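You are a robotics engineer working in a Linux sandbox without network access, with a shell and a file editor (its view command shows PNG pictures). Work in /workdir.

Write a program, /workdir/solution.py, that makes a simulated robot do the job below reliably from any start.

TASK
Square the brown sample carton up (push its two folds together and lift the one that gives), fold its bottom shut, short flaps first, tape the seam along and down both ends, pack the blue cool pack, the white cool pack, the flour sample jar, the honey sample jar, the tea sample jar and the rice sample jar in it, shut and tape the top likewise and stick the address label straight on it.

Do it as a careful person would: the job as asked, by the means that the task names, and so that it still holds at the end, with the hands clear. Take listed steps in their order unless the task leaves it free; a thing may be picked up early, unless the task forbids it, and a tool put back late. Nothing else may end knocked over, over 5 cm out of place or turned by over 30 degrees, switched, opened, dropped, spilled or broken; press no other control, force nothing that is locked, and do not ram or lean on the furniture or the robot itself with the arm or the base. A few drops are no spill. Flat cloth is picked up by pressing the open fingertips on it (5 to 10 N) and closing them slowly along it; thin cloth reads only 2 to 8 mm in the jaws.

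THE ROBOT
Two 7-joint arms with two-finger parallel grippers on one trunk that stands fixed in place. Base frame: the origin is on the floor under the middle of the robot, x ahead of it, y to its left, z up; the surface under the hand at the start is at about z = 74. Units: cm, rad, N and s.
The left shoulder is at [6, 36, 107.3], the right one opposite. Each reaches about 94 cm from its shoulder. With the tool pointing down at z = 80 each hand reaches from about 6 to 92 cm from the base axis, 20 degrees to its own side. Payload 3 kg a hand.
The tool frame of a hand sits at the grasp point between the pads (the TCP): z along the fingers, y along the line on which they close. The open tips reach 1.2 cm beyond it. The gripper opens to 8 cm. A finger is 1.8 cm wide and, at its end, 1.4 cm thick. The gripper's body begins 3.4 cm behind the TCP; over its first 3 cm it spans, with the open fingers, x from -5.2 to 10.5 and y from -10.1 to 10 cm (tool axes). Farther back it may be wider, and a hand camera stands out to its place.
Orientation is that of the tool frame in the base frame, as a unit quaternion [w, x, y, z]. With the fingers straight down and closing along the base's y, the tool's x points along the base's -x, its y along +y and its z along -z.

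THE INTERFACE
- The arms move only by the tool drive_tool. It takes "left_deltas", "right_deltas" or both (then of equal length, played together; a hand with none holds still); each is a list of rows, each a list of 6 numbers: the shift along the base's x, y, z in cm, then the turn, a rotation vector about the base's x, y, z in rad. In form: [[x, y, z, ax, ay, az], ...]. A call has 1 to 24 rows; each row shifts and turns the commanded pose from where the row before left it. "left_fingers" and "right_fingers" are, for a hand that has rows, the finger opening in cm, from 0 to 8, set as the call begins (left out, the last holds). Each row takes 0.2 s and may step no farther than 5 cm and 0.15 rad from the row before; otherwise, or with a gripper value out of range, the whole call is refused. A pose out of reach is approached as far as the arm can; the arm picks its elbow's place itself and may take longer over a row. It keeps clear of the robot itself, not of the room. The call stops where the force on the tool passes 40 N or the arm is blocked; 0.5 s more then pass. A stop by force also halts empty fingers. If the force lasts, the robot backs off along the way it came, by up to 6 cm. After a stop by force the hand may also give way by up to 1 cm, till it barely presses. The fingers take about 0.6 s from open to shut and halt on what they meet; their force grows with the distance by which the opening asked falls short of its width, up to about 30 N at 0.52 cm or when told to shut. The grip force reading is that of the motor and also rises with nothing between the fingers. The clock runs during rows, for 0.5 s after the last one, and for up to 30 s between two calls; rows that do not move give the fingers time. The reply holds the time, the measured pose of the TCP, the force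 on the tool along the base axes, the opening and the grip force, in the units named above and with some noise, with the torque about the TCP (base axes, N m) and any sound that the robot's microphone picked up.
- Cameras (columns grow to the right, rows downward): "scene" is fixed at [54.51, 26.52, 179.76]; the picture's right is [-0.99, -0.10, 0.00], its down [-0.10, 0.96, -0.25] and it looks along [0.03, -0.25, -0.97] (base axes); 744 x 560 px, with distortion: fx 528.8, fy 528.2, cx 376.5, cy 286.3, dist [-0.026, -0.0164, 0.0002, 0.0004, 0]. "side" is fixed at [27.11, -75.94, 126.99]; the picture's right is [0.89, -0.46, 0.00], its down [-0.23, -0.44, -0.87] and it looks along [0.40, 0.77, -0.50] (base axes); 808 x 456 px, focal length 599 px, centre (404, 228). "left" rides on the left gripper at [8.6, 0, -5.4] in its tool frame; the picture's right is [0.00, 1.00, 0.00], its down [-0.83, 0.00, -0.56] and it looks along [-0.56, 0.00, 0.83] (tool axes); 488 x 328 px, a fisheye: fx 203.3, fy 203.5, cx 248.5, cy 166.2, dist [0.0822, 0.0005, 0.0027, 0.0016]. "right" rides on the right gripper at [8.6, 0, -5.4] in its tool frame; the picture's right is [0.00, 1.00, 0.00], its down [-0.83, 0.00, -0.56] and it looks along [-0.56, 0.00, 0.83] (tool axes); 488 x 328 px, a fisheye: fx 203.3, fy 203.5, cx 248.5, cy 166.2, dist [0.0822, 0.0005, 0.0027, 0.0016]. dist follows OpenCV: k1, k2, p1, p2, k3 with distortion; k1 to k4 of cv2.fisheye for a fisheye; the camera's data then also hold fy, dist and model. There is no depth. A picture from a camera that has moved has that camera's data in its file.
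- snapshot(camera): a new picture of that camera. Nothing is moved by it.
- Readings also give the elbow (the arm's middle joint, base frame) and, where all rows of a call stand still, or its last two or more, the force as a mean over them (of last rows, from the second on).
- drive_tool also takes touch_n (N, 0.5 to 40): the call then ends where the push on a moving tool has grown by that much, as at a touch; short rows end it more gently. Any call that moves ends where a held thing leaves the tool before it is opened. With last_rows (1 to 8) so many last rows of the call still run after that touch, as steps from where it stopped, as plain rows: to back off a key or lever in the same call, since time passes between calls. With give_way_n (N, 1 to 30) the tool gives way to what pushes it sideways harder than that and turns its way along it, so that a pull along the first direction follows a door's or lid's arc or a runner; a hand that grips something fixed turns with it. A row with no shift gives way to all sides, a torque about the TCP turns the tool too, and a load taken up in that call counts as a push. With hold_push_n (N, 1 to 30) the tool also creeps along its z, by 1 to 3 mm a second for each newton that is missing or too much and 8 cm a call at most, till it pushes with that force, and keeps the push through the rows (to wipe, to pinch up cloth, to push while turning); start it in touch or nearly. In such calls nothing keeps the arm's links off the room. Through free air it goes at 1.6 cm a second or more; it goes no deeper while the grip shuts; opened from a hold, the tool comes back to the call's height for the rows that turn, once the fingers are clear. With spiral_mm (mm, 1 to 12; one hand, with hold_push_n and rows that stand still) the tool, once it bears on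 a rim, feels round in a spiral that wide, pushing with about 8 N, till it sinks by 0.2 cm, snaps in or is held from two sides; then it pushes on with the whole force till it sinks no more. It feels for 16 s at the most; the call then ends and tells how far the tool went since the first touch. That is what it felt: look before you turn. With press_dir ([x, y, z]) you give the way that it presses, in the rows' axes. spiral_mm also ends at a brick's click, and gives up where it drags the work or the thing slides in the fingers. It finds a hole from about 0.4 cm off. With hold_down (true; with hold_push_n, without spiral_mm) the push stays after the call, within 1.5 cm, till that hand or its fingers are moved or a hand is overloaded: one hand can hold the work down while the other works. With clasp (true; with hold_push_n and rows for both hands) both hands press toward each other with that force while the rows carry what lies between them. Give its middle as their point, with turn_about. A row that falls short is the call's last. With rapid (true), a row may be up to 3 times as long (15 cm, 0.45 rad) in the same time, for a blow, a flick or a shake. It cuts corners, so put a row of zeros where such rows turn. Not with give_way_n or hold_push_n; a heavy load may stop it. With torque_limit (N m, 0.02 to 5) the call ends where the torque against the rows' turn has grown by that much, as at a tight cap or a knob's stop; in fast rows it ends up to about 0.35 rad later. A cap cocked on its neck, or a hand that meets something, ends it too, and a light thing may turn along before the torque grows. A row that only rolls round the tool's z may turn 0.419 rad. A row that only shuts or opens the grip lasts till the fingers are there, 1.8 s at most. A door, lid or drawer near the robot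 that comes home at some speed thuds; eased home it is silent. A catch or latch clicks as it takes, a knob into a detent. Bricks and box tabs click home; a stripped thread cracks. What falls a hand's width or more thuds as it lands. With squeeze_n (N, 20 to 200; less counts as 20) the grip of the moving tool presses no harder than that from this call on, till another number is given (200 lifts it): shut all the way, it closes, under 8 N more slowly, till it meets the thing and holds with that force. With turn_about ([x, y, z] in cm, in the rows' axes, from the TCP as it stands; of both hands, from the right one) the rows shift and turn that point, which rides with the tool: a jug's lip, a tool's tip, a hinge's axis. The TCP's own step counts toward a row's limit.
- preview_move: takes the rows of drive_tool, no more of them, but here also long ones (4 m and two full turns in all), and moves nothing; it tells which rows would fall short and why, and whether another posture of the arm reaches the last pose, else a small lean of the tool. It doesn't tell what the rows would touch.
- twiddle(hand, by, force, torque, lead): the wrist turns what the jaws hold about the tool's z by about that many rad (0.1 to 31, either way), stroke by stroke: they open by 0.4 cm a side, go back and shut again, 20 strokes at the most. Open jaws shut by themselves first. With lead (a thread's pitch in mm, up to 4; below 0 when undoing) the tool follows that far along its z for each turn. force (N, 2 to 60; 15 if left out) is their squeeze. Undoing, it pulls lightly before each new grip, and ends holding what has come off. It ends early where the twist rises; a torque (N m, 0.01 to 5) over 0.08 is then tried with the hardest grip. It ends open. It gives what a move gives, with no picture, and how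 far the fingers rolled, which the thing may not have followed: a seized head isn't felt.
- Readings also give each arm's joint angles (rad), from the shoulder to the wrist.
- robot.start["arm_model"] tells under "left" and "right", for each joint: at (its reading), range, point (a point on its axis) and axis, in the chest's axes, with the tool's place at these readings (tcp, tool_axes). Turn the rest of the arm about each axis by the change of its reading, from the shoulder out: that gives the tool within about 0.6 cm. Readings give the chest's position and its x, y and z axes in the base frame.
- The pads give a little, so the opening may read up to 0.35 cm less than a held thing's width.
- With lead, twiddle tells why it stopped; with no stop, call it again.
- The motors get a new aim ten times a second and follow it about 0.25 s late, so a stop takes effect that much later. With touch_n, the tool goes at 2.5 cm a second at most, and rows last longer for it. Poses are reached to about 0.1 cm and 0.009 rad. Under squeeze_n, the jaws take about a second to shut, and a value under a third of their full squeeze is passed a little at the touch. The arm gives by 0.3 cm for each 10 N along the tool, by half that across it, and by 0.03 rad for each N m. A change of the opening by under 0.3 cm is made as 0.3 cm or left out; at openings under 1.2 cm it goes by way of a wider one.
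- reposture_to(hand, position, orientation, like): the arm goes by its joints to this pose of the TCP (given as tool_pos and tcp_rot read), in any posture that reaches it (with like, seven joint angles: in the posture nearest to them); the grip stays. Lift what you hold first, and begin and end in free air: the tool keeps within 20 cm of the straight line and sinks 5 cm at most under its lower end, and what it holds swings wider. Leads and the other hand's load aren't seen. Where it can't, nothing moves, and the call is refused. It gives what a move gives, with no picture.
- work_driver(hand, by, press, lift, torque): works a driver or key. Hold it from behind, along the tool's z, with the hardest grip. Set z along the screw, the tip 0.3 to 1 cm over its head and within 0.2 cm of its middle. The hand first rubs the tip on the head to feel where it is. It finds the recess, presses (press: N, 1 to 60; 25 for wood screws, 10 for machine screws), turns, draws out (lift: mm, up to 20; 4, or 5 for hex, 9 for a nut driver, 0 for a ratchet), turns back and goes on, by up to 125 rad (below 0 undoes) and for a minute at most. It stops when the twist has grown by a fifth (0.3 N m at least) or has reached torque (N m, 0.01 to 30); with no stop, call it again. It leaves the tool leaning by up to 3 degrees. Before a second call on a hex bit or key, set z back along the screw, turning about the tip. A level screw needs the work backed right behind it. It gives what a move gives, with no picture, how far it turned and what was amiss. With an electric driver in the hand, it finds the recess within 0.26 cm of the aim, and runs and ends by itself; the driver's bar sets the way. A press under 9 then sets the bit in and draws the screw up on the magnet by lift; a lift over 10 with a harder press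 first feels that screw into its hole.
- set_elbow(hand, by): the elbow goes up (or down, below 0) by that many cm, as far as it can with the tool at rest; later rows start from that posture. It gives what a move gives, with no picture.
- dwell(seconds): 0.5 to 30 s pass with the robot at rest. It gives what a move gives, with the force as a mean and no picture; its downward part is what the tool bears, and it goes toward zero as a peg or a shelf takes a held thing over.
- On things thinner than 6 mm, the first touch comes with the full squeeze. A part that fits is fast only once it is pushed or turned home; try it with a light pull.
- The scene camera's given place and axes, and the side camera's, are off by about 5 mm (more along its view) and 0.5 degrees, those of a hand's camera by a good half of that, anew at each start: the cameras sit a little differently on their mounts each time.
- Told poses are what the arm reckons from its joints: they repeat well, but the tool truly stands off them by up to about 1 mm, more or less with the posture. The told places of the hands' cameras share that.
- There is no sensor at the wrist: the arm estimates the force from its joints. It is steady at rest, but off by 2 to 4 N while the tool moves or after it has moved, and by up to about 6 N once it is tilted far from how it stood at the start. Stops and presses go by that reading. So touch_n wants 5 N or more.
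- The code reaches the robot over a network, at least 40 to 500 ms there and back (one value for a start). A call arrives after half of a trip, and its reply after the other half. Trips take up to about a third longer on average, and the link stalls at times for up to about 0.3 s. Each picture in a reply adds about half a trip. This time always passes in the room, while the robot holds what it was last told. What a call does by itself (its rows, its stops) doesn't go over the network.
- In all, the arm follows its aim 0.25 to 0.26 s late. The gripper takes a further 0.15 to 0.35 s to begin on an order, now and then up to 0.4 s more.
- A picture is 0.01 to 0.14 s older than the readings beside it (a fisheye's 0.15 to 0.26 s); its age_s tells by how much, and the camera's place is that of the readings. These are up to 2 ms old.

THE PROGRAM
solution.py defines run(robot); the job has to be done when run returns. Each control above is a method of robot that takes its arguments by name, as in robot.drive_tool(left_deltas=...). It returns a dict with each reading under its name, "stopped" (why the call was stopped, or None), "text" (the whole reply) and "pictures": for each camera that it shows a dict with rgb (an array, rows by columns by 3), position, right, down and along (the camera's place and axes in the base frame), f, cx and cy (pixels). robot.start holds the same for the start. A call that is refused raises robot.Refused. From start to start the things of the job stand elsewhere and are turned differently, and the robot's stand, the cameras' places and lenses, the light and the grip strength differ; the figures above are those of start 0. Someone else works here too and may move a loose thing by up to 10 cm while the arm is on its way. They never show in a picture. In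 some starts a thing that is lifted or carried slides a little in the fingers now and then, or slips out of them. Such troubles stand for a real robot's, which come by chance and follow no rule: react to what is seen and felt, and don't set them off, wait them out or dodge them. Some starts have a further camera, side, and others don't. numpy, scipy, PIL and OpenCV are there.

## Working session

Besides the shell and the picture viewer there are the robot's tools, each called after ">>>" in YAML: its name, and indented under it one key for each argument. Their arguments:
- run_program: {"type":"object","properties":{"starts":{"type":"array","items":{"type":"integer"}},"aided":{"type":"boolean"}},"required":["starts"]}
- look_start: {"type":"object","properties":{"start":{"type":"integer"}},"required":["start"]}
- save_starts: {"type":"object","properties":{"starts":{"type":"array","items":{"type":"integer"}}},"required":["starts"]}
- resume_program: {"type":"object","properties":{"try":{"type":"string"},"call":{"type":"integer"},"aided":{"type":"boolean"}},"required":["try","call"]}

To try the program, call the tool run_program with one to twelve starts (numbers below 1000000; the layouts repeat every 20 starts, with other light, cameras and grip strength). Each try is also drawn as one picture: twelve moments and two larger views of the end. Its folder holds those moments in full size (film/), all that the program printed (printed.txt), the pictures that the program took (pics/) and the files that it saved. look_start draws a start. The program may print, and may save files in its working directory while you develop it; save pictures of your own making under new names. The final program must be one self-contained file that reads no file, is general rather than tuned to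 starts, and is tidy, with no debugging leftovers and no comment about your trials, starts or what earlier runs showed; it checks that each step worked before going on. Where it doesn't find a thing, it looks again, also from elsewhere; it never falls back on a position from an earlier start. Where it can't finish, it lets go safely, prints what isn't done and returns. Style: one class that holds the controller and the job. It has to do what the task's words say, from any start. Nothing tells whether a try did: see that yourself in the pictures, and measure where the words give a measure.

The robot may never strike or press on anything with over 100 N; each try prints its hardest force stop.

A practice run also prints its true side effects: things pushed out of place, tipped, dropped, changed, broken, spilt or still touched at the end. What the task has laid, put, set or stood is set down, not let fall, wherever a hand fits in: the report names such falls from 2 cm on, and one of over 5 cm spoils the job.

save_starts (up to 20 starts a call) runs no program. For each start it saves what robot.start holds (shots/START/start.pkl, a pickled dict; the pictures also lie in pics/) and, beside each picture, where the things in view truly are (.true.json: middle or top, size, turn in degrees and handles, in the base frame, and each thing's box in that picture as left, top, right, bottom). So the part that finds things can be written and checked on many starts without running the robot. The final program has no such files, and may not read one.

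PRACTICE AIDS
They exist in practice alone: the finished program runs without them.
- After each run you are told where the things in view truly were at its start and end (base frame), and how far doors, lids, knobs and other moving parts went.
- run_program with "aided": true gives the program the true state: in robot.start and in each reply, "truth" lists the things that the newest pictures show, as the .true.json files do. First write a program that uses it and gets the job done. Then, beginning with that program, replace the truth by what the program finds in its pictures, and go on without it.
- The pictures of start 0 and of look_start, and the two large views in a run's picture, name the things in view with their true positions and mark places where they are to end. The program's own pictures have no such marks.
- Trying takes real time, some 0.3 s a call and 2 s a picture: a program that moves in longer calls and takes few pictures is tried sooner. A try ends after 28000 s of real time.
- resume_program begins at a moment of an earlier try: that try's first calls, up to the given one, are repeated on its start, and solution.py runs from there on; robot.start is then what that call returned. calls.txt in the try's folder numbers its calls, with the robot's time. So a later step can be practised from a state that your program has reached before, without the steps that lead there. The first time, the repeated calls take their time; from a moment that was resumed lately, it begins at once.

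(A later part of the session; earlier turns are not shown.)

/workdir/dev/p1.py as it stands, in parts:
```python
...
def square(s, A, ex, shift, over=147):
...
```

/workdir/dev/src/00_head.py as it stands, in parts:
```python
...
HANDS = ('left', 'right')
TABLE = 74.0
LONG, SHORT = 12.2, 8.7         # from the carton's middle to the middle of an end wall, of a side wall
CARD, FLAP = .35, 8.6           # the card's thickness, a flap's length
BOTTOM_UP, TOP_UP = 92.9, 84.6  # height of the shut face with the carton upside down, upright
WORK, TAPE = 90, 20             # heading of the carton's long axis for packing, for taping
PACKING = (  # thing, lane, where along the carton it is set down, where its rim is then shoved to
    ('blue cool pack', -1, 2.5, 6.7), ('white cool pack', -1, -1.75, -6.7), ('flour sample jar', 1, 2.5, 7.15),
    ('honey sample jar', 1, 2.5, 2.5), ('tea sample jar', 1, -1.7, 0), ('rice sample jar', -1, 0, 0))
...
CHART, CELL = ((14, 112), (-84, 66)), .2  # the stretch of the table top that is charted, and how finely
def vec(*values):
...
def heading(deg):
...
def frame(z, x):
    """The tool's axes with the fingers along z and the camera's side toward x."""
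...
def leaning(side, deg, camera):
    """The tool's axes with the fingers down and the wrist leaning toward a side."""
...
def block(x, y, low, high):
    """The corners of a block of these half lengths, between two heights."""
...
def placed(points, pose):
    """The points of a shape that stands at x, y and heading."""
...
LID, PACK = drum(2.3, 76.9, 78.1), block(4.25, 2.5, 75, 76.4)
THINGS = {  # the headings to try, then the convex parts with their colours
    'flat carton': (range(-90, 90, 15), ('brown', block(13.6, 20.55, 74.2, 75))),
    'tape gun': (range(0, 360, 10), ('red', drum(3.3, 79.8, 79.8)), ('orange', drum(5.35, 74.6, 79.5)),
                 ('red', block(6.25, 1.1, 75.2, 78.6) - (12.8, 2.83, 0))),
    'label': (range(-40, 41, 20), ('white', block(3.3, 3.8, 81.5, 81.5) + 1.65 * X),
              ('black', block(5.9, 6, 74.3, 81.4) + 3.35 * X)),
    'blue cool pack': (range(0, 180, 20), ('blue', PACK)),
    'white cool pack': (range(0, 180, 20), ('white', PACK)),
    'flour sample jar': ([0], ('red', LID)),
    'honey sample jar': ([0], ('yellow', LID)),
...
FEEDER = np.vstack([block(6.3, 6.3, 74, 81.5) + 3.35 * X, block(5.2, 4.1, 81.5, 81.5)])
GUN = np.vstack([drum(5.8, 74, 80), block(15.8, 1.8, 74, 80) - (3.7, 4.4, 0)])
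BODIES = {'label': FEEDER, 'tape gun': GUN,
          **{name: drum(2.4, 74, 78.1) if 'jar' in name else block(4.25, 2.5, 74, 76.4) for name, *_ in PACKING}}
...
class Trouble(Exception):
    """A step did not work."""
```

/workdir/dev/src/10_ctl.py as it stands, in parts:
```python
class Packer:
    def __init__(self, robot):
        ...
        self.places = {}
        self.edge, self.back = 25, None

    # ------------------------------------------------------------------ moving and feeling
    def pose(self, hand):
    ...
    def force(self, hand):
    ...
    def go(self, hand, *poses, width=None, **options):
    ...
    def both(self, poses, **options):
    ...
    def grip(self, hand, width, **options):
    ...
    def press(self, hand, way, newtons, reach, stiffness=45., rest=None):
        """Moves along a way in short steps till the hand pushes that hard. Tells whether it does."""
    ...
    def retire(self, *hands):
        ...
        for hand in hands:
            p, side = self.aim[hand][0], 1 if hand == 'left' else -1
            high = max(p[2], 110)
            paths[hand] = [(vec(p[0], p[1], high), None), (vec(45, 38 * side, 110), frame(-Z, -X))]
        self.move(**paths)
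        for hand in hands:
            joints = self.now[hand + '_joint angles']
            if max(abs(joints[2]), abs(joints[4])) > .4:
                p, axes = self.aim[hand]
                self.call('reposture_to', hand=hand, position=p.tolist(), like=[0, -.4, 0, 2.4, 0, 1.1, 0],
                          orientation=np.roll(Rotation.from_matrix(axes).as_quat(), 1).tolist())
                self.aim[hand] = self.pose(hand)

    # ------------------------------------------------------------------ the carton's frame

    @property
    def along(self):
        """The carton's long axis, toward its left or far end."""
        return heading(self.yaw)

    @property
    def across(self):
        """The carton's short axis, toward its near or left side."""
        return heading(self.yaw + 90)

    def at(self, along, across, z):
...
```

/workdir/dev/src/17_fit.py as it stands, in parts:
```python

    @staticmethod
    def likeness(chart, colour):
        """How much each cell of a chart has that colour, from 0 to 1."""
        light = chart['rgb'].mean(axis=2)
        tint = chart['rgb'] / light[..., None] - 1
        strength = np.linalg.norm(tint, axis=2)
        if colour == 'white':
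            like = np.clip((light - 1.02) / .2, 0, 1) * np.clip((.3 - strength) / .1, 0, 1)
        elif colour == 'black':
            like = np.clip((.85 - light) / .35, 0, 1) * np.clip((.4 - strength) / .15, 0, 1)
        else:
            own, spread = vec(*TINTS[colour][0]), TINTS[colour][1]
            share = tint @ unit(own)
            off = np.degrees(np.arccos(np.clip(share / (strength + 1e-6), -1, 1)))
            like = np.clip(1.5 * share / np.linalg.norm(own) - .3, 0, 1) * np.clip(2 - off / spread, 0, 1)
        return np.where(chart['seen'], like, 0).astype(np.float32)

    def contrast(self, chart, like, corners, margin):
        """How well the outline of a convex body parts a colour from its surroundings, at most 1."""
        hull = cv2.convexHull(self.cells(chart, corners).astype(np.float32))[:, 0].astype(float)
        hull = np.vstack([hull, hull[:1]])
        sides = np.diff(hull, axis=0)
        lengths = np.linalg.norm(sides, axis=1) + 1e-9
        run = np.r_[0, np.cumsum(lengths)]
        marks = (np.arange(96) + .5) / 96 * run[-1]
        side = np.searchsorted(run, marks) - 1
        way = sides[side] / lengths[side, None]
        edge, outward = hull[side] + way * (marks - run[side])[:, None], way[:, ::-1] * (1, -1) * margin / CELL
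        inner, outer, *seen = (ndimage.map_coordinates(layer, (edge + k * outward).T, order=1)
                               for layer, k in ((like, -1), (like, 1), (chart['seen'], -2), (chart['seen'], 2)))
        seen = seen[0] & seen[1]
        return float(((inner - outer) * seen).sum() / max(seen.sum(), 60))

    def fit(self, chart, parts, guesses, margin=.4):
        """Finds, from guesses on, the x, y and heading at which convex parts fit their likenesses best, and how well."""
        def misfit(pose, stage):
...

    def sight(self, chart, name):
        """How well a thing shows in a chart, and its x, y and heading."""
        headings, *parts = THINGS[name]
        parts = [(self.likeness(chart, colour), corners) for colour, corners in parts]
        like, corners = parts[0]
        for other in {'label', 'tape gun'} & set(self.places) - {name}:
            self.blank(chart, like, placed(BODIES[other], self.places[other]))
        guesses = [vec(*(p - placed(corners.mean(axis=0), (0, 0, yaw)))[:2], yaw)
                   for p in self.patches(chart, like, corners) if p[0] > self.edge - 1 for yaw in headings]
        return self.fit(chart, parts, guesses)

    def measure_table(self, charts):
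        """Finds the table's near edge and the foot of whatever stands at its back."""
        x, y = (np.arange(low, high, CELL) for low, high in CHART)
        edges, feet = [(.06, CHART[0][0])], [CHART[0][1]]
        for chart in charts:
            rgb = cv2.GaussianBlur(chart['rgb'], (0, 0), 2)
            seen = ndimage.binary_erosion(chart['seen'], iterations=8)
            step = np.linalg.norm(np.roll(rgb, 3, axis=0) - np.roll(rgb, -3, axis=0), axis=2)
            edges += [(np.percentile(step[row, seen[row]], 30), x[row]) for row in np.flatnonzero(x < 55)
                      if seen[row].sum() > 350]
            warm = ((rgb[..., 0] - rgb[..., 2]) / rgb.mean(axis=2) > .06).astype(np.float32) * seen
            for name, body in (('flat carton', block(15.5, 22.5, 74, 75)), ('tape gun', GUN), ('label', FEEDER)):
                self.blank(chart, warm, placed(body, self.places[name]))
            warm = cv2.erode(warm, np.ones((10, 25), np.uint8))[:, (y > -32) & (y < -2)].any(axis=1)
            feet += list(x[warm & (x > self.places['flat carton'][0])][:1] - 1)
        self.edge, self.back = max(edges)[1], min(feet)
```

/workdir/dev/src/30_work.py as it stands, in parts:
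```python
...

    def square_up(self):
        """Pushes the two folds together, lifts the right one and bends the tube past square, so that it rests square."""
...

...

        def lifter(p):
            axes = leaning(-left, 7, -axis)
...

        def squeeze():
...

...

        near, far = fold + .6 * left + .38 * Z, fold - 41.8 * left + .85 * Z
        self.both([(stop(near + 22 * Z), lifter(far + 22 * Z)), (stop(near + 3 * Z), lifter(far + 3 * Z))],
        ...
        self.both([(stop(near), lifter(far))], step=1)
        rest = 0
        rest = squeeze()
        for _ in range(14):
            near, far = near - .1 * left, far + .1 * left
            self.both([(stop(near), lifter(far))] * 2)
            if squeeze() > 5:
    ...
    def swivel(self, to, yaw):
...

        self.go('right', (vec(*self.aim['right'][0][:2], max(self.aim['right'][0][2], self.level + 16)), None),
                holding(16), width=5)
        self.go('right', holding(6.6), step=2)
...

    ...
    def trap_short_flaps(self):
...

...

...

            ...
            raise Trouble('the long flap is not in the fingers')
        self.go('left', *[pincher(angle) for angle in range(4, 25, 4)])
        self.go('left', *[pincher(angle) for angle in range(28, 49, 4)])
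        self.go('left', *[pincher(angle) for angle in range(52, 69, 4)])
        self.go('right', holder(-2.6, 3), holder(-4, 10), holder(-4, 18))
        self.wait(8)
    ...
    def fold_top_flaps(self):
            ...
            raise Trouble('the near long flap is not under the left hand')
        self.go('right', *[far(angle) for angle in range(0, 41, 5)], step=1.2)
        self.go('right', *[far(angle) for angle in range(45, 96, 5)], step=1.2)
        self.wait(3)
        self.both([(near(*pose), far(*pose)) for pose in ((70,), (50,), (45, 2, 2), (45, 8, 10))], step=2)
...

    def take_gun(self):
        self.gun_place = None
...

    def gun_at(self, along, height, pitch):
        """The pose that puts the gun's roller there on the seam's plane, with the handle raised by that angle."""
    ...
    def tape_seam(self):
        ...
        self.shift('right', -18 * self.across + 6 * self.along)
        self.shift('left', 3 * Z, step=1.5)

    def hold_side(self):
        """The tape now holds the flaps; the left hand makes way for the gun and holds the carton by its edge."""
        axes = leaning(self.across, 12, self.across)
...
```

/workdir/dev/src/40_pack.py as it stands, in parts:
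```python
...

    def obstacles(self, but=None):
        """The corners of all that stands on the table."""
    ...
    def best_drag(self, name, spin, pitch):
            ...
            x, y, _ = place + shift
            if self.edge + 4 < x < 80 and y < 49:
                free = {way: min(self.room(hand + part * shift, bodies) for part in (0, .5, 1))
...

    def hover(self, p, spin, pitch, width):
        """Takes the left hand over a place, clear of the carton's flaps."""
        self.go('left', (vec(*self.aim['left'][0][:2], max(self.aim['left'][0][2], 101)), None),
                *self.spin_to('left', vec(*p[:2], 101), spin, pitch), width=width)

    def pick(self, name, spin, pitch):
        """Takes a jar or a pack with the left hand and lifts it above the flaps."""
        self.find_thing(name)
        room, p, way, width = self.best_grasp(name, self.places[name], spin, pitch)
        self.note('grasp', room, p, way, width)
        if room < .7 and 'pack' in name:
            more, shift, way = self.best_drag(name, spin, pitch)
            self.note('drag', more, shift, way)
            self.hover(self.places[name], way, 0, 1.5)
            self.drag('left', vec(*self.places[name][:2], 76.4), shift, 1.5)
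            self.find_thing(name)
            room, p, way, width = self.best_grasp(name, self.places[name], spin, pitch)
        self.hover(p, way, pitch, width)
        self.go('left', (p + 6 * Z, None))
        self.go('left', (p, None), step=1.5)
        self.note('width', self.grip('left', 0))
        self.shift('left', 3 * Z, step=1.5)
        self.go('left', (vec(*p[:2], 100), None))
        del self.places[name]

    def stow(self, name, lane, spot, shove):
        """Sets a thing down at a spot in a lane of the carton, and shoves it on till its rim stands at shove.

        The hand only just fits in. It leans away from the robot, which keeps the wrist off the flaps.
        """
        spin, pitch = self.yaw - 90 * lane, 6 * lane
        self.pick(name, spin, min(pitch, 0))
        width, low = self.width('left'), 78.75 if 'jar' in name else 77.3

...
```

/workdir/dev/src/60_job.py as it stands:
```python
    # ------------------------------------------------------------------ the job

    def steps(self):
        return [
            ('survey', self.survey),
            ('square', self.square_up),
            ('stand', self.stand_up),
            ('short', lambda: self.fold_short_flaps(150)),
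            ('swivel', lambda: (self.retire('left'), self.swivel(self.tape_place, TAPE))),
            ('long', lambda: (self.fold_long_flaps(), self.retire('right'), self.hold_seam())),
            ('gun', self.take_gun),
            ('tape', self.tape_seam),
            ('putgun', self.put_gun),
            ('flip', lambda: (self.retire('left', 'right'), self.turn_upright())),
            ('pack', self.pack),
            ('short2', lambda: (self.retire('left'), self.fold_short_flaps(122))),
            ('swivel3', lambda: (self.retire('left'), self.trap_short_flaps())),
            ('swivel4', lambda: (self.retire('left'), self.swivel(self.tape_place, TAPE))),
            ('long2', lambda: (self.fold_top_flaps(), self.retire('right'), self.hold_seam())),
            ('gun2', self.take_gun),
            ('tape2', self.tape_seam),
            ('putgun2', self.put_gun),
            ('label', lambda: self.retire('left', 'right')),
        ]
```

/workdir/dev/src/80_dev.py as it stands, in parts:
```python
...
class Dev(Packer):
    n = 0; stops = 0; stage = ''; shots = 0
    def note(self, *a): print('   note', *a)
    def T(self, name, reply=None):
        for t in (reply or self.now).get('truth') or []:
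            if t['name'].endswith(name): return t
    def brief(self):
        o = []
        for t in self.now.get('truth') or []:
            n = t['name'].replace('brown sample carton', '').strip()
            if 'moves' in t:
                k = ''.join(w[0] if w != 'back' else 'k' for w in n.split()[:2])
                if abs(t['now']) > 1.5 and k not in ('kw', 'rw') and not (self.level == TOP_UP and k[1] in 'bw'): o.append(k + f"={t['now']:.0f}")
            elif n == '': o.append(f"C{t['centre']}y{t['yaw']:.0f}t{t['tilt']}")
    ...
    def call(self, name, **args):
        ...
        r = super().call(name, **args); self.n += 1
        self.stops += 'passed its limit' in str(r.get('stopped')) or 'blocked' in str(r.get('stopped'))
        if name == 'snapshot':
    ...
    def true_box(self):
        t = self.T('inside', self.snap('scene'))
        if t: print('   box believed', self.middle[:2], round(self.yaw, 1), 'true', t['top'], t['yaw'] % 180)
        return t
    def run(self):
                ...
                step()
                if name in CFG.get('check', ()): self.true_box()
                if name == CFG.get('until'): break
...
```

```bash
cd /workdir/dev; python3 - <<'EOF'
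p='/workdir/dev/src/00_head.py'; s=open(p).read()
s=s.replace("THINGS = {  # the headings to try, then the convex parts with their colours","THINGS = {  # how well it has to fit, the headings to try, then the convex parts with their colours")
s=s.replace("'flat carton': (range","'flat carton': (.42, range").replace("'tape gun': (range","'tape gun': (.33, range").replace("'label': (range","'label': (.45, range")
s=s.replace("pack': (range","pack': (.47, range").replace("jar': ([0]","jar': (.5, [0]")
s=s.replace("BODIES = {'label': FEEDER, 'tape gun': GUN,","BODIES = {'label': FEEDER, 'tape gun': GUN, 'flat carton': block(13.6, 20.55, 74, 75.2),")
s=s.replace("BOTTOM_UP, TOP_UP = 92.9, 84.6 ","BOTTOM_UP, TOP_UP = 92.9, 84.6 ")
s=s.replace("WORK, TAPE = 90, 20 ","LANE, PARK = -20, -66           # y at which the carton is worked on, at which the tape gun waits\nWORK, TAPE = 90, 20 ")
open(p,'w').write(s)

p='/workdir/dev/src/10_ctl.py'; s=open(p).read()
s=s.replace("        self.edge, self.back = 25, None\n","        self.edge, self.back, self.wall = 22, 112, 53\n        self.work_place = self.tape_place = self.gun_home = self.gun_reach = None\n")
a=s.index("            if max(abs(joints[2])"); b=s.index("    # ------------------------------------------------------------------ the carton's frame")
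s=s[:a]+'''            if max(abs(joints[2]), abs(joints[4])) > .4:
                self.swing(hand, *self.aim[hand], like=[0, -.4, 0, 2.4, 0, 1.1, 0])

    def swing(self, hand, p, axes, like):
        """Takes a hand to a pose with the arm in a posture like the given one."""
        reply = self.call('reposture_to', hand=hand, position=p.tolist(), like=like,
                          orientation=np.roll(Rotation.from_matrix(axes).as_quat(), 1).tolist())
        self.aim[hand] = self.pose(hand)
        if reply['stopped']:
            raise Trouble(reply['stopped'])

    def rise(self, hand, z):
        """The pose of a hand, raised to at least that height."""
        p, axes = self.aim[hand]
        return vec(p[0], p[1], max(p[2], z)), axes

'''+s[b:]
s=s.replace('''            p, side = self.aim[hand][0], 1 if hand == 'left' else -1
            high = max(p[2], 110)
            paths[hand] = [(vec(p[0], p[1], high), None), (vec(45, 38 * side, 110), frame(-Z, -X))]
''','''            paths[hand] = [self.rise(hand, 110), (vec(45, 36 if hand == 'left' else -42, 110), frame(-Z, -X))]
''')
open(p,'w').write(s)

p='/workdir/dev/src/17_fit.py'; s=open(p).read()
a=s.index("    def sight(")
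s=s[:a]+'''    def sight(self, chart, name):
        """How well a thing shows in a chart, and its x, y and heading."""
        _, headings, *parts = THINGS[name]
        parts = [(self.likeness(chart, colour), corners) for colour, corners in parts]
        like, corners = parts[0]
        for other in {'label', 'tape gun'} & set(self.places) - {name}:
            self.blank(chart, like, placed(BODIES[other], self.places[other]))
        if self.middle is not None:
            self.blank(chart, like, self.carton_body())
        guesses = [vec(*(p - placed(corners.mean(axis=0), (0, 0, yaw)))[:2], yaw)
                   for p in self.patches(chart, like, corners) if self.edge - 1 < p[0] < 95 for yaw in headings]
        return self.fit(chart, parts, guesses)

    def look(self, camera):
        return self.chart(self.call('snapshot', camera=camera)['pictures'][camera])

    def view(self, hand, x, y, z=112):
        """The chart from a hand that is taken there."""
        self.go(hand, self.rise(hand, min(z, 108)), (vec(x, y, z), frame(-Z, -X)), (None, None), (None, None), width=8)
        return self.look(hand)

    def spot(self, name, *charts):
        """Notes where a thing is, if one of the charts shows it. Tells whether one does."""
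        score, place = max((self.sight(chart, name) for chart in charts), key=lambda pair: pair[0])
        self.note('spot', name, round(score, 2), place)
        if score > THINGS[name][0]:
            self.places[name] = place
        return score > THINGS[name][0]

    def search(self, name):
        """Looks for a thing all over the table, from one place after another."""
        for hand, x, y in (('left', 40, 25), ('left', 62, 30), ('left', 58, 5), ('right', 40, -35), ('right', 62, -45)):
            if self.spot(name, self.view(hand, x, y)):
                return
            self.retire(hand)
        if not self.spot(name, self.look('scene')):
            raise Trouble(f'the {name} was not found')

    def find(self, name, hand, height):
        """Where a thing is now, seen from close by."""
        for _ in range(4):
            x, y, _ = self.places[name]
            if not self.spot(name, self.view(hand, max(x - 4, 32), float(np.clip(y, -64, 38)), height)):
                self.search(name)
            elif np.linalg.norm(self.places[name][:2] - (x, y)) < 4:
                return self.places[name]
        raise Trouble(f'the {name} is not seen well from close by')

    def measure_table(self, charts):
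        """Finds the table's near edge, the wall at its left and the foot of whatever stands at its back."""
        x, y = (np.arange(low, high, CELL) for low, high in CHART)
        edges, walls, feet = [(.06, self.edge)], [(.06, self.wall)], [self.back]
        for chart in charts:
            rgb = cv2.GaussianBlur(chart['rgb'], (0, 0), 2)
            seen = ndimage.binary_erosion(chart['seen'], iterations=8)
            steps = [np.linalg.norm(np.roll(rgb, 3, axis) - np.roll(rgb, -3, axis), axis=2) for axis in (0, 1)]
            edges += [(np.percentile(steps[0][row, seen[row]], 30), x[row]) for row in np.flatnonzero(x < 55)
                      if seen[row].sum() > 250]
            walls += [(np.percentile(steps[1][rows, column], 30), y[column]) for column in np.flatnonzero(y > 48)
                      if (rows := seen[:, column] & (x > 48)).sum() > 100]
            warm = ((rgb[..., 0] - rgb[..., 2]) / rgb.mean(axis=2) > .06).astype(np.float32) * seen
            for name, body in (('flat carton', block(15.5, 22.5, 74, 75)), ('tape gun', GUN), ('label', FEEDER)):
                self.blank(chart, warm, placed(body, self.places[name]))
            warm = cv2.erode(warm, np.ones((10, 25), np.uint8))[:, (y > -32) & (y < -2)].any(axis=1)
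            feet += list(x[warm & (x > self.places['flat carton'][0])][:1] - 1)
        self.edge, self.wall, self.back = max(edges)[1], max(walls)[1], min(feet)

    def survey(self):
        """Finds all things, and the places where there is room to work."""
        self.retire(*HANDS)
        charts = []
        for x in (36, 58):
            self.both([[(vec(x, y, 112), None) for y in (26, -30)]] * 3, grip={'left': 8, 'right': 8})
            charts += [self.look(hand) for hand in HANDS]
        for name in THINGS:
            if not self.spot(name, *charts):
                self.search(name)
        self.measure_table(charts)
        self.note('table', self.edge, self.wall, self.back)
        self.work_place = vec(min(max(54, self.edge + 10), self.back - 12), LANE, TABLE)
        self.tape_place = vec(min(max(57, self.edge + 13), self.back - 17.5), LANE, TABLE)
        self.retire('left')

'''
open(p,'w').write(s)

p='/workdir/dev/src/30_work.py'; s=open(p).read()
a=s.index("    def square_up"); b=s.index("        def lifter")
s=s[:a]+'''    @staticmethod
    def stop_at(p, left, lean=6):
        """The pose in which the sides of the left fingers stand at a point of the left fold."""
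        axes = leaning(left, lean, left)
        return p - axes @ vec(-.9, 0, 1.2), axes

    def clear_fold(self):
        """Slides the flat carton to the right till there is room for the hand at its left fold. Tells its place."""
        for _ in range(3):
            x, y, yaw = self.find('flat carton', 'right', 112)
            left, bodies = heading(yaw + 90), self.obstacles(but='flat carton')
            hand = self.underside(*self.stop_at(vec(x, y, TABLE + .4) + 21.9 * left, left), 4)
            shift = max((-gone * Y for gone in (0, *np.arange(3., 15))),
                        key=lambda shift: min(self.room(hand + shift, bodies), 1.2 + .6 * shift.any()) + shift[1] / 50
                        - .6 * shift.any())
            self.note('fold', self.room(hand, bodies), shift)
            if not shift.any():
                break
            self.go('right', (vec(x, y, 100), frame(-Z, -heading(yaw))))
            self.drag('right', vec(x, y, 75.1), shift, 8)
            self.places['flat carton'] = self.places['flat carton'] + shift
        return self.places.pop('flat carton')

    def square_up(self):
        """Pushes the two folds together, lifts the right one and bends the tube past square, so that it rests square."""
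        x, y, yaw = self.clear_fold()
        axis, left = heading(yaw), heading(yaw + 90)
        fold = vec(x, y, TABLE) + 20.55 * left

        def stop(p, lean=6):
            return self.stop_at(p, left, lean)

'''+s[b:]
s=s.replace("near, far = fold + .6 * left + .38 * Z, fold - 41.8 * left + .85 * Z","near, far = fold + 1.3 * left + .38 * Z, fold - 42.5 * left + .85 * Z")
s=s.replace('''        rest = 0
        rest = squeeze()
        for _ in range(14):''','''        rest = 0
        rest = squeeze()
        near, far = near - .8 * left, far + .8 * left
        self.both([(stop(near), lifter(far))], step=.3)
        for _ in range(14):''')
a=s.index("    def take_gun"); b=s.index("    def gun_at")
s=s[:a]+'''    @staticmethod
    def on_handle(place):
        """The pose in which the tape gun is held where it lies."""
        return placed(vec(-8.3, -2.83, 76.9), place), frame(-Z, -heading(place[2]))

    def take_gun(self, lift):
        for _ in range(4):
            p, axes = self.on_handle(self.find('tape gun', 'right', 100))
            self.gun_home = self.places['tape gun'] if self.gun_home is None else self.gun_home
            self.gun_reach = 18.76
            self.go('right', (p + 20 * Z, axes), (p + 5 * Z, axes), width=6)
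            if self.go('right', (p, axes), step=.5, touch_n=12) or not 1.8 < self.grip('right', 0) < 2.5:
                self.grip('right', 6)
                continue
            try:
                self.shift('right', 3 * Z, step=1)
                self.shift('right', (lift - 3) * Z, step=3)
                return
            except Trouble:
                pass
        raise Trouble('the tape gun is not in the fingers')

    def put_gun(self, place):
        p, axes = self.on_handle(place)
        self.go('right', (vec(*p[:2], min(self.aim['right'][0][2], 107)), axes), (p + 3 * Z, axes), step=3, turn=.1)
        self.go('right', (p + .1 * Z, axes), step=.7)
        self.grip('right', 6)
        self.shift('right', 25 * Z)
        self.places['tape gun'] = place

    def park_gun(self):
        """Lays the tape gun far to the right, out of the way of the hand."""
        self.put_gun(vec(float(np.clip(self.gun_home[0], self.edge + 18, 68)), PARK + 2.83, 0))

'''+s[b:]
s=s.replace("self.go('right', (vec(*self.aim['right'][0][:2], max(self.aim['right'][0][2], self.level + 16)), None),\n                holding(16), width=5)","self.go('right', self.rise('right', self.level + 16), holding(16), width=5)")
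s=s.replace("""        self.go('left', *[pincher(angle) for angle in range(4, 25, 4)])
        self.go('left', *[pincher(angle) for angle in range(28, 49, 4)])
        self.go('left', *[pincher(angle) for angle in range(52, 69, 4)])
""","""        self.go('left', *[pincher(angle) for angle in np.linspace(4, 70, 18)])
""")
s=s.replace("""        self.go('right', *[far(angle) for angle in range(0, 41, 5)], step=1.2)
        self.go('right', *[far(angle) for angle in range(45, 96, 5)], step=1.2)
""","""        self.go('right', *[far(angle) for angle in range(0, 96, 5)], step=1.2)
""")
open(p,'w').write(s)

p='/workdir/dev/src/40_pack.py'; s=open(p).read()
a=s.index("    def obstacles"); b=s.index("    @staticmethod\n    def room")
s=s[:a]+'''    def carton_body(self):
        return placed(block(LONG + .5, SHORT + .5, TABLE, 93), vec(*self.middle[:2], self.yaw))

    def obstacles(self, but):
        """The corners of the wall and of all that stands on the table."""
        bodies = [placed(BODIES[name], place) for name, place in self.places.items() if name != but]
        bodies.append(block(120, 5, TABLE, 200) + (self.wall + 4.5) * Y)
        return bodies if self.middle is None else bodies + [self.carton_body()]

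'''+s[b:]
s=s.replace("if self.edge + 4 < x < 80 and y < 49:","if self.edge + 4 < x < 80:")
a=s.index("    def hover"); b=s.index("    def stow")
s=s[:a]+'''    def hover(self, p, spin, pitch, width):
        """Takes the left hand over a place, clear of the carton's flaps."""
        self.go('left', self.rise('left', 101), *self.spin_to('left', vec(*p[:2], 101), spin, pitch), width=width)

    def pick(self, name, spin, pitch):
        """Takes a jar or a pack with the left hand."""
        drags = 0
        for _ in range(8):
            _, planned, first, width = self.best_grasp(name, self.places[name], spin, pitch)
            self.hover(planned, first, pitch, 8)
            self.go('left', (vec(*planned[:2], 94), None), (None, None), (None, None))
            chart = self.look('left')
            seen = [other for other, *_ in PACKING if other in self.places and self.spot(other, chart)]
            if name not in seen:
                self.search(name)
                continue
            room, p, way, width = self.best_grasp(name, self.places[name], spin, pitch)
            self.note('grasp', room, p, way, width)
            if room < .7 and 'pack' in name and drags < 2:
                drags += 1
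                _, shift, way = self.best_drag(name, spin, pitch)
                self.hover(self.places[name], way, 0, 1.5)
                self.drag('left', vec(*self.places[name][:2], 76.4), shift, 1.5)
                self.places[name] = self.places[name] + shift
            elif np.linalg.norm(p - planned) < 4:
                self.go('left', *self.spin_to('left', vec(*p[:2], 94), way, pitch), (p + 5.5 * Z, None), width=width)
                landed = self.go('left', (p, None), step=.5, touch_n=10)
                if not landed and abs(self.grip('left', 0) - (4.5 if 'jar' in name else 4.95)) < .35:
                    return
                self.grip('left', width)
        raise Trouble(f'the {name} was not grasped')

'''+s[b:]
s=s.replace("""        width, low = self.width('left'), 78.75""","""        self.shift('left', 3 * Z, step=1.5)
        self.go('left', self.rise('left', 100))
        del self.places[name]
        width, low = self.width('left'), 78.75""")
open(p,'w').write(s)

open('/workdir/dev/src/50_label.py','w').write('''    # ------------------------------------------------------------------ labelling

    def take_label(self):
        """Pinches the label's free end, lifting it meanwhile, and peels it off the feeder."""
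        x, y, yaw = self.find('label', 'left', 102)
        way = heading(yaw)
        axes = leaning(-way, 52, heading(yaw + 90))
        fingers = axes[:, 2]
        p = vec(x, y, 81.5) - 3.05 * way - 1.2 * fingers
        self.swing('left', p - 5 * fingers + 12 * Z, axes, like=[0, .5, .4, 2.3, -2.3, .7, 1])
        self.go('left', (p - 5 * fingers, axes), (p - 3 * fingers, axes), width=4)
        self.go('left', (p, axes), step=1)
        self.go('left', (p + 1.4 * Z, axes), *[(None, None)] * 4, step=.7, width=0)
        self.shift('left', 2 * Z - way, step=.4)
        self.shift('left', 15 * Z - 5 * way, step=1)

    def lay_label(self):
        """Sets the label's far end on the carton and lowers the rest till it sticks, then draws the fingers off."""
        axes = leaning(-self.along, 45, self.across)

        def holding(along, height):
            return self.at(along, 4.2, self.level + height) - 1.2 * axes[:, 2], axes

        self.go('left', holding(-.1, 14), holding(-.1, 9), step=3, turn=.1)
        self.go('left', holding(-.6, 7.5), holding(-2.2, 6), holding(-3.1, 4.5), holding(-3.6, 3.2), holding(-3.8, 2.6),
                step=.4)
        self.grip('left', 1.5)
        self.go('left', holding(-6.8, 4), step=.3)
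        self.go('left', holding(-8, 12))

    def rub_label(self):
        """Strokes the label down with the edges of the fingertips, lane by lane."""
        axes = leaning(-self.along, 25, -self.along)

        def rubbing(along, height):
            return self.at(along, 4.2, self.level + height) - axes @ vec(.9, 0, 1.2), axes

        for width in (0, 2.4, 4.8):
            self.go('left', (rubbing(5.2, 8)[0], None), rubbing(5.2, 8), rubbing(5.2, 1), (None, None), width=width)
            rest = self.force('left')
            self.go('left', rubbing(5.2, .1), (None, None), step=.5)
            if not self.press('left', -Z, 10, 1, rest=rest):
                raise Trouble('the label is not under the fingers')
            self.shift('left', -10.4 * self.along, step=.6)
            self.shift('left', 8 * Z)

''')
open('/workdir/dev/src/60_job.py','w').write('''    # ------------------------------------------------------------------ the job

    def steps(self):
        return [
            ('survey', self.survey),
            ('park', lambda: (self.take_gun(3), self.park_gun())),
            ('square', self.square_up),
            ('stand', self.stand_up),
            ('short', lambda: self.fold_short_flaps(150)),
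            ('swivel', lambda: (self.retire('left'), self.swivel(self.tape_place, TAPE))),
            ('long', lambda: (self.fold_long_flaps(), self.retire('right'), self.hold_seam())),
            ('gun', lambda: self.take_gun(33)),
            ('tape', self.tape_seam),
            ('putgun', self.park_gun),
            ('flip', lambda: (self.retire('left', 'right'), self.turn_upright())),
            ('pack', self.pack),
            ('short2', lambda: (self.retire('left'), self.fold_short_flaps(122))),
            ('trap', lambda: (self.retire('left'), self.trap_short_flaps())),
            ('swivel2', lambda: (self.retire('left'), self.swivel(self.tape_place, TAPE))),
            ('long2', lambda: (self.fold_top_flaps(), self.retire('right'), self.hold_seam())),
            ('gun2', lambda: self.take_gun(33)),
            ('tape2', self.tape_seam),
            ('putgun2', lambda: self.put_gun(self.gun_home)),
            ('label', lambda: (self.retire('left', 'right'), self.take_label())),
            ('lay', self.lay_label),
            ('rub', lambda: (self.rub_label(), self.retire('left'))),
        ]
''')
p='/workdir/dev/src/80_dev.py'; s=open(p).read()
s=s.replace("""    def note(self, *a): print('   note', *a)
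""","""    def note(self, *a):
        if a[0] == 'spot' and a[3] is not None:
            t = self.seen.get(a[1].replace('flat', 'brown sample').replace('tape', 'red tape').replace('label', 'address label'))
            if t:
                c, w = vec(*t['centre'][:2], 0), t['yaw']
                tp = {'flat carton': c + 8.5 * heading(w) + (w + 90) * Z, 'tape gun': placed(vec(3.52, 1.02, w), [*c[:2], w]), 'label': c - .75 * heading(w + 90) + (w + 90) * Z}.get(a[1], c + (w + 90) * Z)
                e = a[3] - tp; e[2] = 0 if 'jar' in a[1] else (e[2] + 90) % 180 - 90
                a = (*a[:3], a[3].round(1), 'err', e.round(1), 'BAD' if a[2] > THINGS[a[1]][0] and (np.linalg.norm(e[:2]) > 1 or abs(e[2]) > 5) else '')
        print('   note', *a)
    seen = {}
""")
s=s.replace("""        self.stops += 'passed""","""        for t in r.get('truth') or []: self.seen[t['name']] = t
        self.stops += 'passed""")
s=s.replace("""        t = self.T('inside', self.snap('scene'))
        if t: print('   box believed', self.middle[:2], round(self.yaw, 1), 'true', t['top'], t['yaw'] % 180)
        return t""","""        t = self.T('inside')
        if t and self.middle is not None:
            d = vec(*t['top']) - self.at(0, 0, 0); print('   box off', np.round([d @ self.along, d @ self.across, (t['yaw'] - self.yaw + 90) % 180 - 90], 1), self.middle[:2])""")
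s=s.replace("if name in CFG.get('check', ()): self.true_box()","self.true_box()")
open(p,'w').write(s)
EOF
./b notruth
```

```text
(no output)
```

>>> run_program:
  starts: [2]
  aided: true

```text
start 2: the program ran to its end; ended at 390 s after 183 calls; force stops 0; side effects: none; picture: runs/047_start2/film.png
truly, at the start (base frame, cm): brown sample carton middle [52.5, -5.7, 74.2], turned -88.0 degrees; blue cool pack middle [50.2, 21.9, 75.2], turned -26.0 degrees; brown sample carton inside top [48.0, -5.8, 82.8], turned -88.0 degrees; white cool pack middle [68.3, 32.2, 75.2], turned 154.0 degrees; flour sample jar middle [43.7, 13.0, 76.0], turned -93.0 degrees; honey sample jar middle [52.3, 36.8, 76.0], turned -82.0 degrees; tea sample jar middle [78.6, 5.1, 76.0], turned -75.0 degrees; rice sample jar middle [61.1, 12.6, 76.0], turned 64.0 degrees; address label middle [75.0, 18.3, 81.5], turned -89.0 degrees; brown sample carton left bottom flap middle [43.3, -2.5, 74.9], turned to 0.0 degrees (shut 90.0, open 0.0); brown sample carton front bottom flap middle [43.1, -6.0, 74.2], turned to 0.0 degrees (shut 90.0, open 0.0); brown sample carton left wall middle [52.3, -2.1, 74.9], turned to 2.0 degrees (shut 90.0, open 0.0); brown sample carton back bottom flap middle [43.7, -23.0, 75.2], turned to 0.0 degrees (shut 90.0, open 0.0); brown sample carton back wall middle [53.1, -22.6, 75.2], turned to 178.0 degrees (shut 90.0, open 0.0); brown sample carton left top flap middle [61.3, -1.8, 74.9], turned to 0.0 degrees (shut 90.0, open 0.0); brown sample carton right bottom flap middle [44.2, -26.5, 74.5], turned to -0.0 degrees (shut 90.0, open 0.0)
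truly, at the end (base frame, cm): brown sample carton middle [45.5, -20.2, 79.2], turned 90.0 degrees; blue cool pack middle [50.2, 21.6, 75.2], turned -25.0 degrees; brown sample carton inside top [54.2, -20.2, 74.8], turned 90.0 degrees; white cool pack middle [68.3, 32.2, 75.2], turned 154.0 degrees; flour sample jar middle [43.7, 13.0, 76.0], turned -93.0 degrees; honey sample jar middle [52.3, 36.8, 76.0], turned -82.0 degrees; tea sample jar middle [78.6, 5.1, 76.0], turned -75.0 degrees; rice sample jar middle [61.1, 12.6, 76.0], turned 64.0 degrees; address label middle [75.0, 18.3, 81.5], turned -89.0 degrees; brown sample carton left top flap middle [54.2, -32.4, 88.2], turned to 0.1 degrees (shut 90.0, open 0.0); brown sample carton right top flap middle [54.2, -8.1, 88.2], turned to 0.0 degrees (shut 90.0, open 0.0); brown sample carton front top flap middle [45.5, -20.2, 88.6], turned to 0.4 degrees (shut 90.0, open 0.0); label feeder middle [77.6, 18.3, 77.7], turned -89.0 degrees; brown sample carton right wall middle [54.2, -8.1, 79.2], turned to 90.0 degrees (shut 90.0, open 0.0); brown sample carton left wall middle [54.2, -32.4, 79.2], turned to 90.0 degrees (shut 90.0, open 0.0); brown sample carton back top flap middle [62.9, -20.2, 88.6], turned to -0.3 degrees (shut 90.0, open 0.0)
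truly, parts that move: brown sample carton left bottom flap turns from 90 (shut) to 0 (open) degrees: 0 at the start, 0 to 145.6 on the way, 89.9 at the end; brown sample carton front bottom flap turns from 90 (shut) to 0 (open) degrees: 0 at the start, 0 to 90.3 on the way, 90.2 at the end; brown sample carton left wall turns from 90 (shut) to 0 (open) degrees: 2 at the start, 2 to 132.8 on the way, 90 at the end; brown sample carton back bottom flap turns from 90 (shut) to 0 (open) degrees: 0 at the start, -0.2 to 90.3 on the way, 89.9 at the end; brown sample carton back wall turns from 90 (shut) to 0 (open) degrees: 178 at the start, 45.2 to 178 on the way, 90 at the end; brown sample carton left top flap turns from 90 (shut) to 0 (open) degrees: 0 at the start, 0 to 0.1 on the way, 0.1 at the end; brown sample carton right bottom flap turns from 90 (shut) to 0 (open) degrees: -0 at the start, -0 to 146.4 on the way, 89.9 at the end; brown sample carton right wall turns from 90 (shut) to 0 (open) degrees: 2 at the start, 2 to 134.8 on the way, 90 at the end
```

```bash
cd /workdir/dev; ./lgs | cut -c1-170
```

```text
/workdir/runs/047_start2/
== survey at call 0 qL [ 0.  -0.2  0.   2.4  0.   0.9  0. ] qR [ 0.6 -0.3  0.2  2.3  0.   1.1  0.7]
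   note spot flat carton 0.71 [ 52.1 -14.8   2.4] err [-0.7 -0.6  0.4] 
   note spot tape gun 0.5 [ 68.  -53.7 355.7] err [0.2 0.  0.7] 
   note spot label 0.61 [73.6 18.1 -0.3] err [-0.6 -0.2 -1.3] 
   note spot blue cool pack 0.84 [49.5 21.8 63.3] err [-0.7 -0.1 -0.7] 
   note spot white cool pack 0.67 [67.9 32.  62.8] err [-0.4 -0.2 -1.2] 
   note spot flour sample jar 0.77 [43.4 12.7 12.8] err [-0.3 -0.3  0. ] 
   note spot honey sample jar 0.83 [51.8 36.9 22.2] err [-0.5  0.1  0. ] 
   note spot tea sample jar 0.72 [78.2  4.9 17.5] err [-0.4 -0.2  0. ] 
   note spot rice sample jar 0.82 [60.8 12.2 11.6] err [-0.3 -0.4  0. ] 
   note table 39.59999999999991 56.20000000000198 82.99999999999974
== park at call 8 qL [-0.  -0.5  0.   2.5  0.   1.1 -0. ] qR [ 0.3 -0.1 -0.2  2.1 -0.   1.2  0.1]
   note spot tape gun 0.58 [ 68.  -53.7  -5.3] err [ 0.2  0.  -0.3] 
== square at call 19 qL [-0.  -0.5  0.   2.5  0.   1.1 -0. ] qR [-0.1  0.3 -0.4  1.9  0.1  1.  -0.6]
   note spot flat carton 0.61 [ 52.5 -14.3   2.7] err [-0.3 -0.1  0.7] 
   note fold 2.101947564275848 [0. 0. 0.]
   box off [0.3 4.3 0.3] [ 52.68 -18.7 ]
== stand at call 62 qL [ 0.  -0.   0.5  2.3  0.   0.9 -1.1] qR [ 0.2 -0.1 -0.1  2.4  0.2  0.8 -0. ]
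   box off [-0.1 -0.   0. ] [ 54. -20.]
== short at call 71 qL [-0.1  0.4  0.5  1.9  1.5  1.2  1.7] qR [-0.   0.4 -0.4  1.8  1.2  2.   1.6]
   box off [ 0.1 -0.1  0. ] [ 54. -20.]
== swivel at call 75 qL [0.1 0.1 0.5 2.  0.6 0.8 0.1] qR [ 0.  -0.  -0.3  2.1  0.6  1.3 -0.5]
   box off [ 0.1 -0.1  0. ] [ 57. -20.]
== long at call 82 qL [-0.2 -0.5  0.2  2.5  0.1  1.2 -0.1] qR [ 0.4 -0.  -0.2  2.  -0.   1.1 -0.2]
   box off [ 0.2 -0.2  0. ] [ 57. -20.]
== gun at call 97 qL [ 0.8  0.7  0.2  1.4 -0.3  1.   1.5] qR [ 0.1 -0.5 -0.2  2.5 -0.1  1.2 -0.1]
   note spot tape gun 0.57 [ 68.  -63.2  -0.2] err [ 0.2  0.  -0.2] 
   box off [ 0.2 -0.3  0. ] [ 57. -20.]
== tape at call 104 qL [ 0.8  0.7  0.2  1.4 -0.3  1.   1.5] qR [-0.1  0.2 -0.4  1.8  0.1  1.2 -0.6]
   note far 0.8798362774626067 top 0.8400000000000063
   note near -0.9456560640475562
   box off [ 0.2 -0.2  0. ] [ 57. -20.]
== putgun at call 142 qL [ 0.3  0.5  0.6  1.8 -0.3  0.7 -0.3] qR [-0.8  0.2  0.1  2.   0.8  2.3 -0.1]
   box off [ 0.2 -0.2  0. ] [ 57. -20.]
== flip at call 147 qL [ 0.3  0.5  0.6  1.8 -0.3  0.7 -0.3] qR [-0.6  0.3  0.1  1.9 -0.   1.  -0.5]
[150] 318s flip L[50.2,-11.4,89.6] F[-3,1,-1] w3.0 !q5:2.67 R[57.5,-31.1,89.6] F[2,0,1] w3.0 C[54.3,-12.0,87.6]y-160t90
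[151] 319s flip L[50.2,-11.6,89.6] F[-2,2,0] w3.0 !q5:2.68 R[57.5,-30.9,89.6] F[1,0,1] w3.0 C[54.3,-11.9,87.6]y-160t90
[152] 320s flip L[50.3,-11.7,89.6] F[-3,6,0] w3.0 !q5:2.67 R[57.4,-30.9,89.6] F[3,-3,1] w3.0 C[54.3,-11.9,87.6]y-160t90
[153] 321s flip L[50.3,-11.7,89.6] F[-5,9,1] w3.0 !q5:2.67 R[57.4,-30.9,89.6] F[5,-6,1] w3.0 C[54.3,-11.9,87.6]y-160t90
   box off [ 0.  -0.2  0. ] [ 57. -20.]
== pack at call 165 qL [-0.2  0.3  0.8  2.1  2.1  0.7  0.5] qR [-0.4  0.7  0.2  1.4  1.   1.9  0.9]
   note spot blue cool pack 0.87 [50.  21.6 63.8] err [-0.2 -0.3 -0.2] 
   note spot white cool pack 0.23 [43.  22.3 90.9] err [-25.3  -9.9  26.9] 
   note spot flour sample jar 0.77 [43.6 12.7 37.6] err [-0.1 -0.3  0. ] 
   note spot honey sample jar 0 None
   note spot tea sample jar 0.8 [79.2  4.5  6. ] err [ 0.6 -0.6  0. ] 
   note spot rice sample jar 0.71 [61.3 12.2 19.4] err [ 0.2 -0.4  0. ] 
   note grasp 1.5290797020000106 [49.63 20.82 76.1 ] 243.8282681999905 7.4
[178] 382s pack L[49.7,20.7,81.6] F[1,2,-1] w7.4 
[179] 384s pack L[49.7,20.8,76.1] F[1,2,-1] w7.4 
[180] 386s pack L[49.8,20.8,76.1] F[1,2,-1] w5.0 
[181] 388s pack L[49.7,20.7,79.1] F[1,0,-1] w5.0 
[182] 389s pack L[49.7,20.8,93.3] F[0,1,-2] w0.0  | ~thud | stopped in row 5 (left hand): the held thing left the tool; the commanded pose is now the measured one
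TROUBLE stopped in row 5 (left hand): the held thing left the tool; the commanded pose is now the measured one
```

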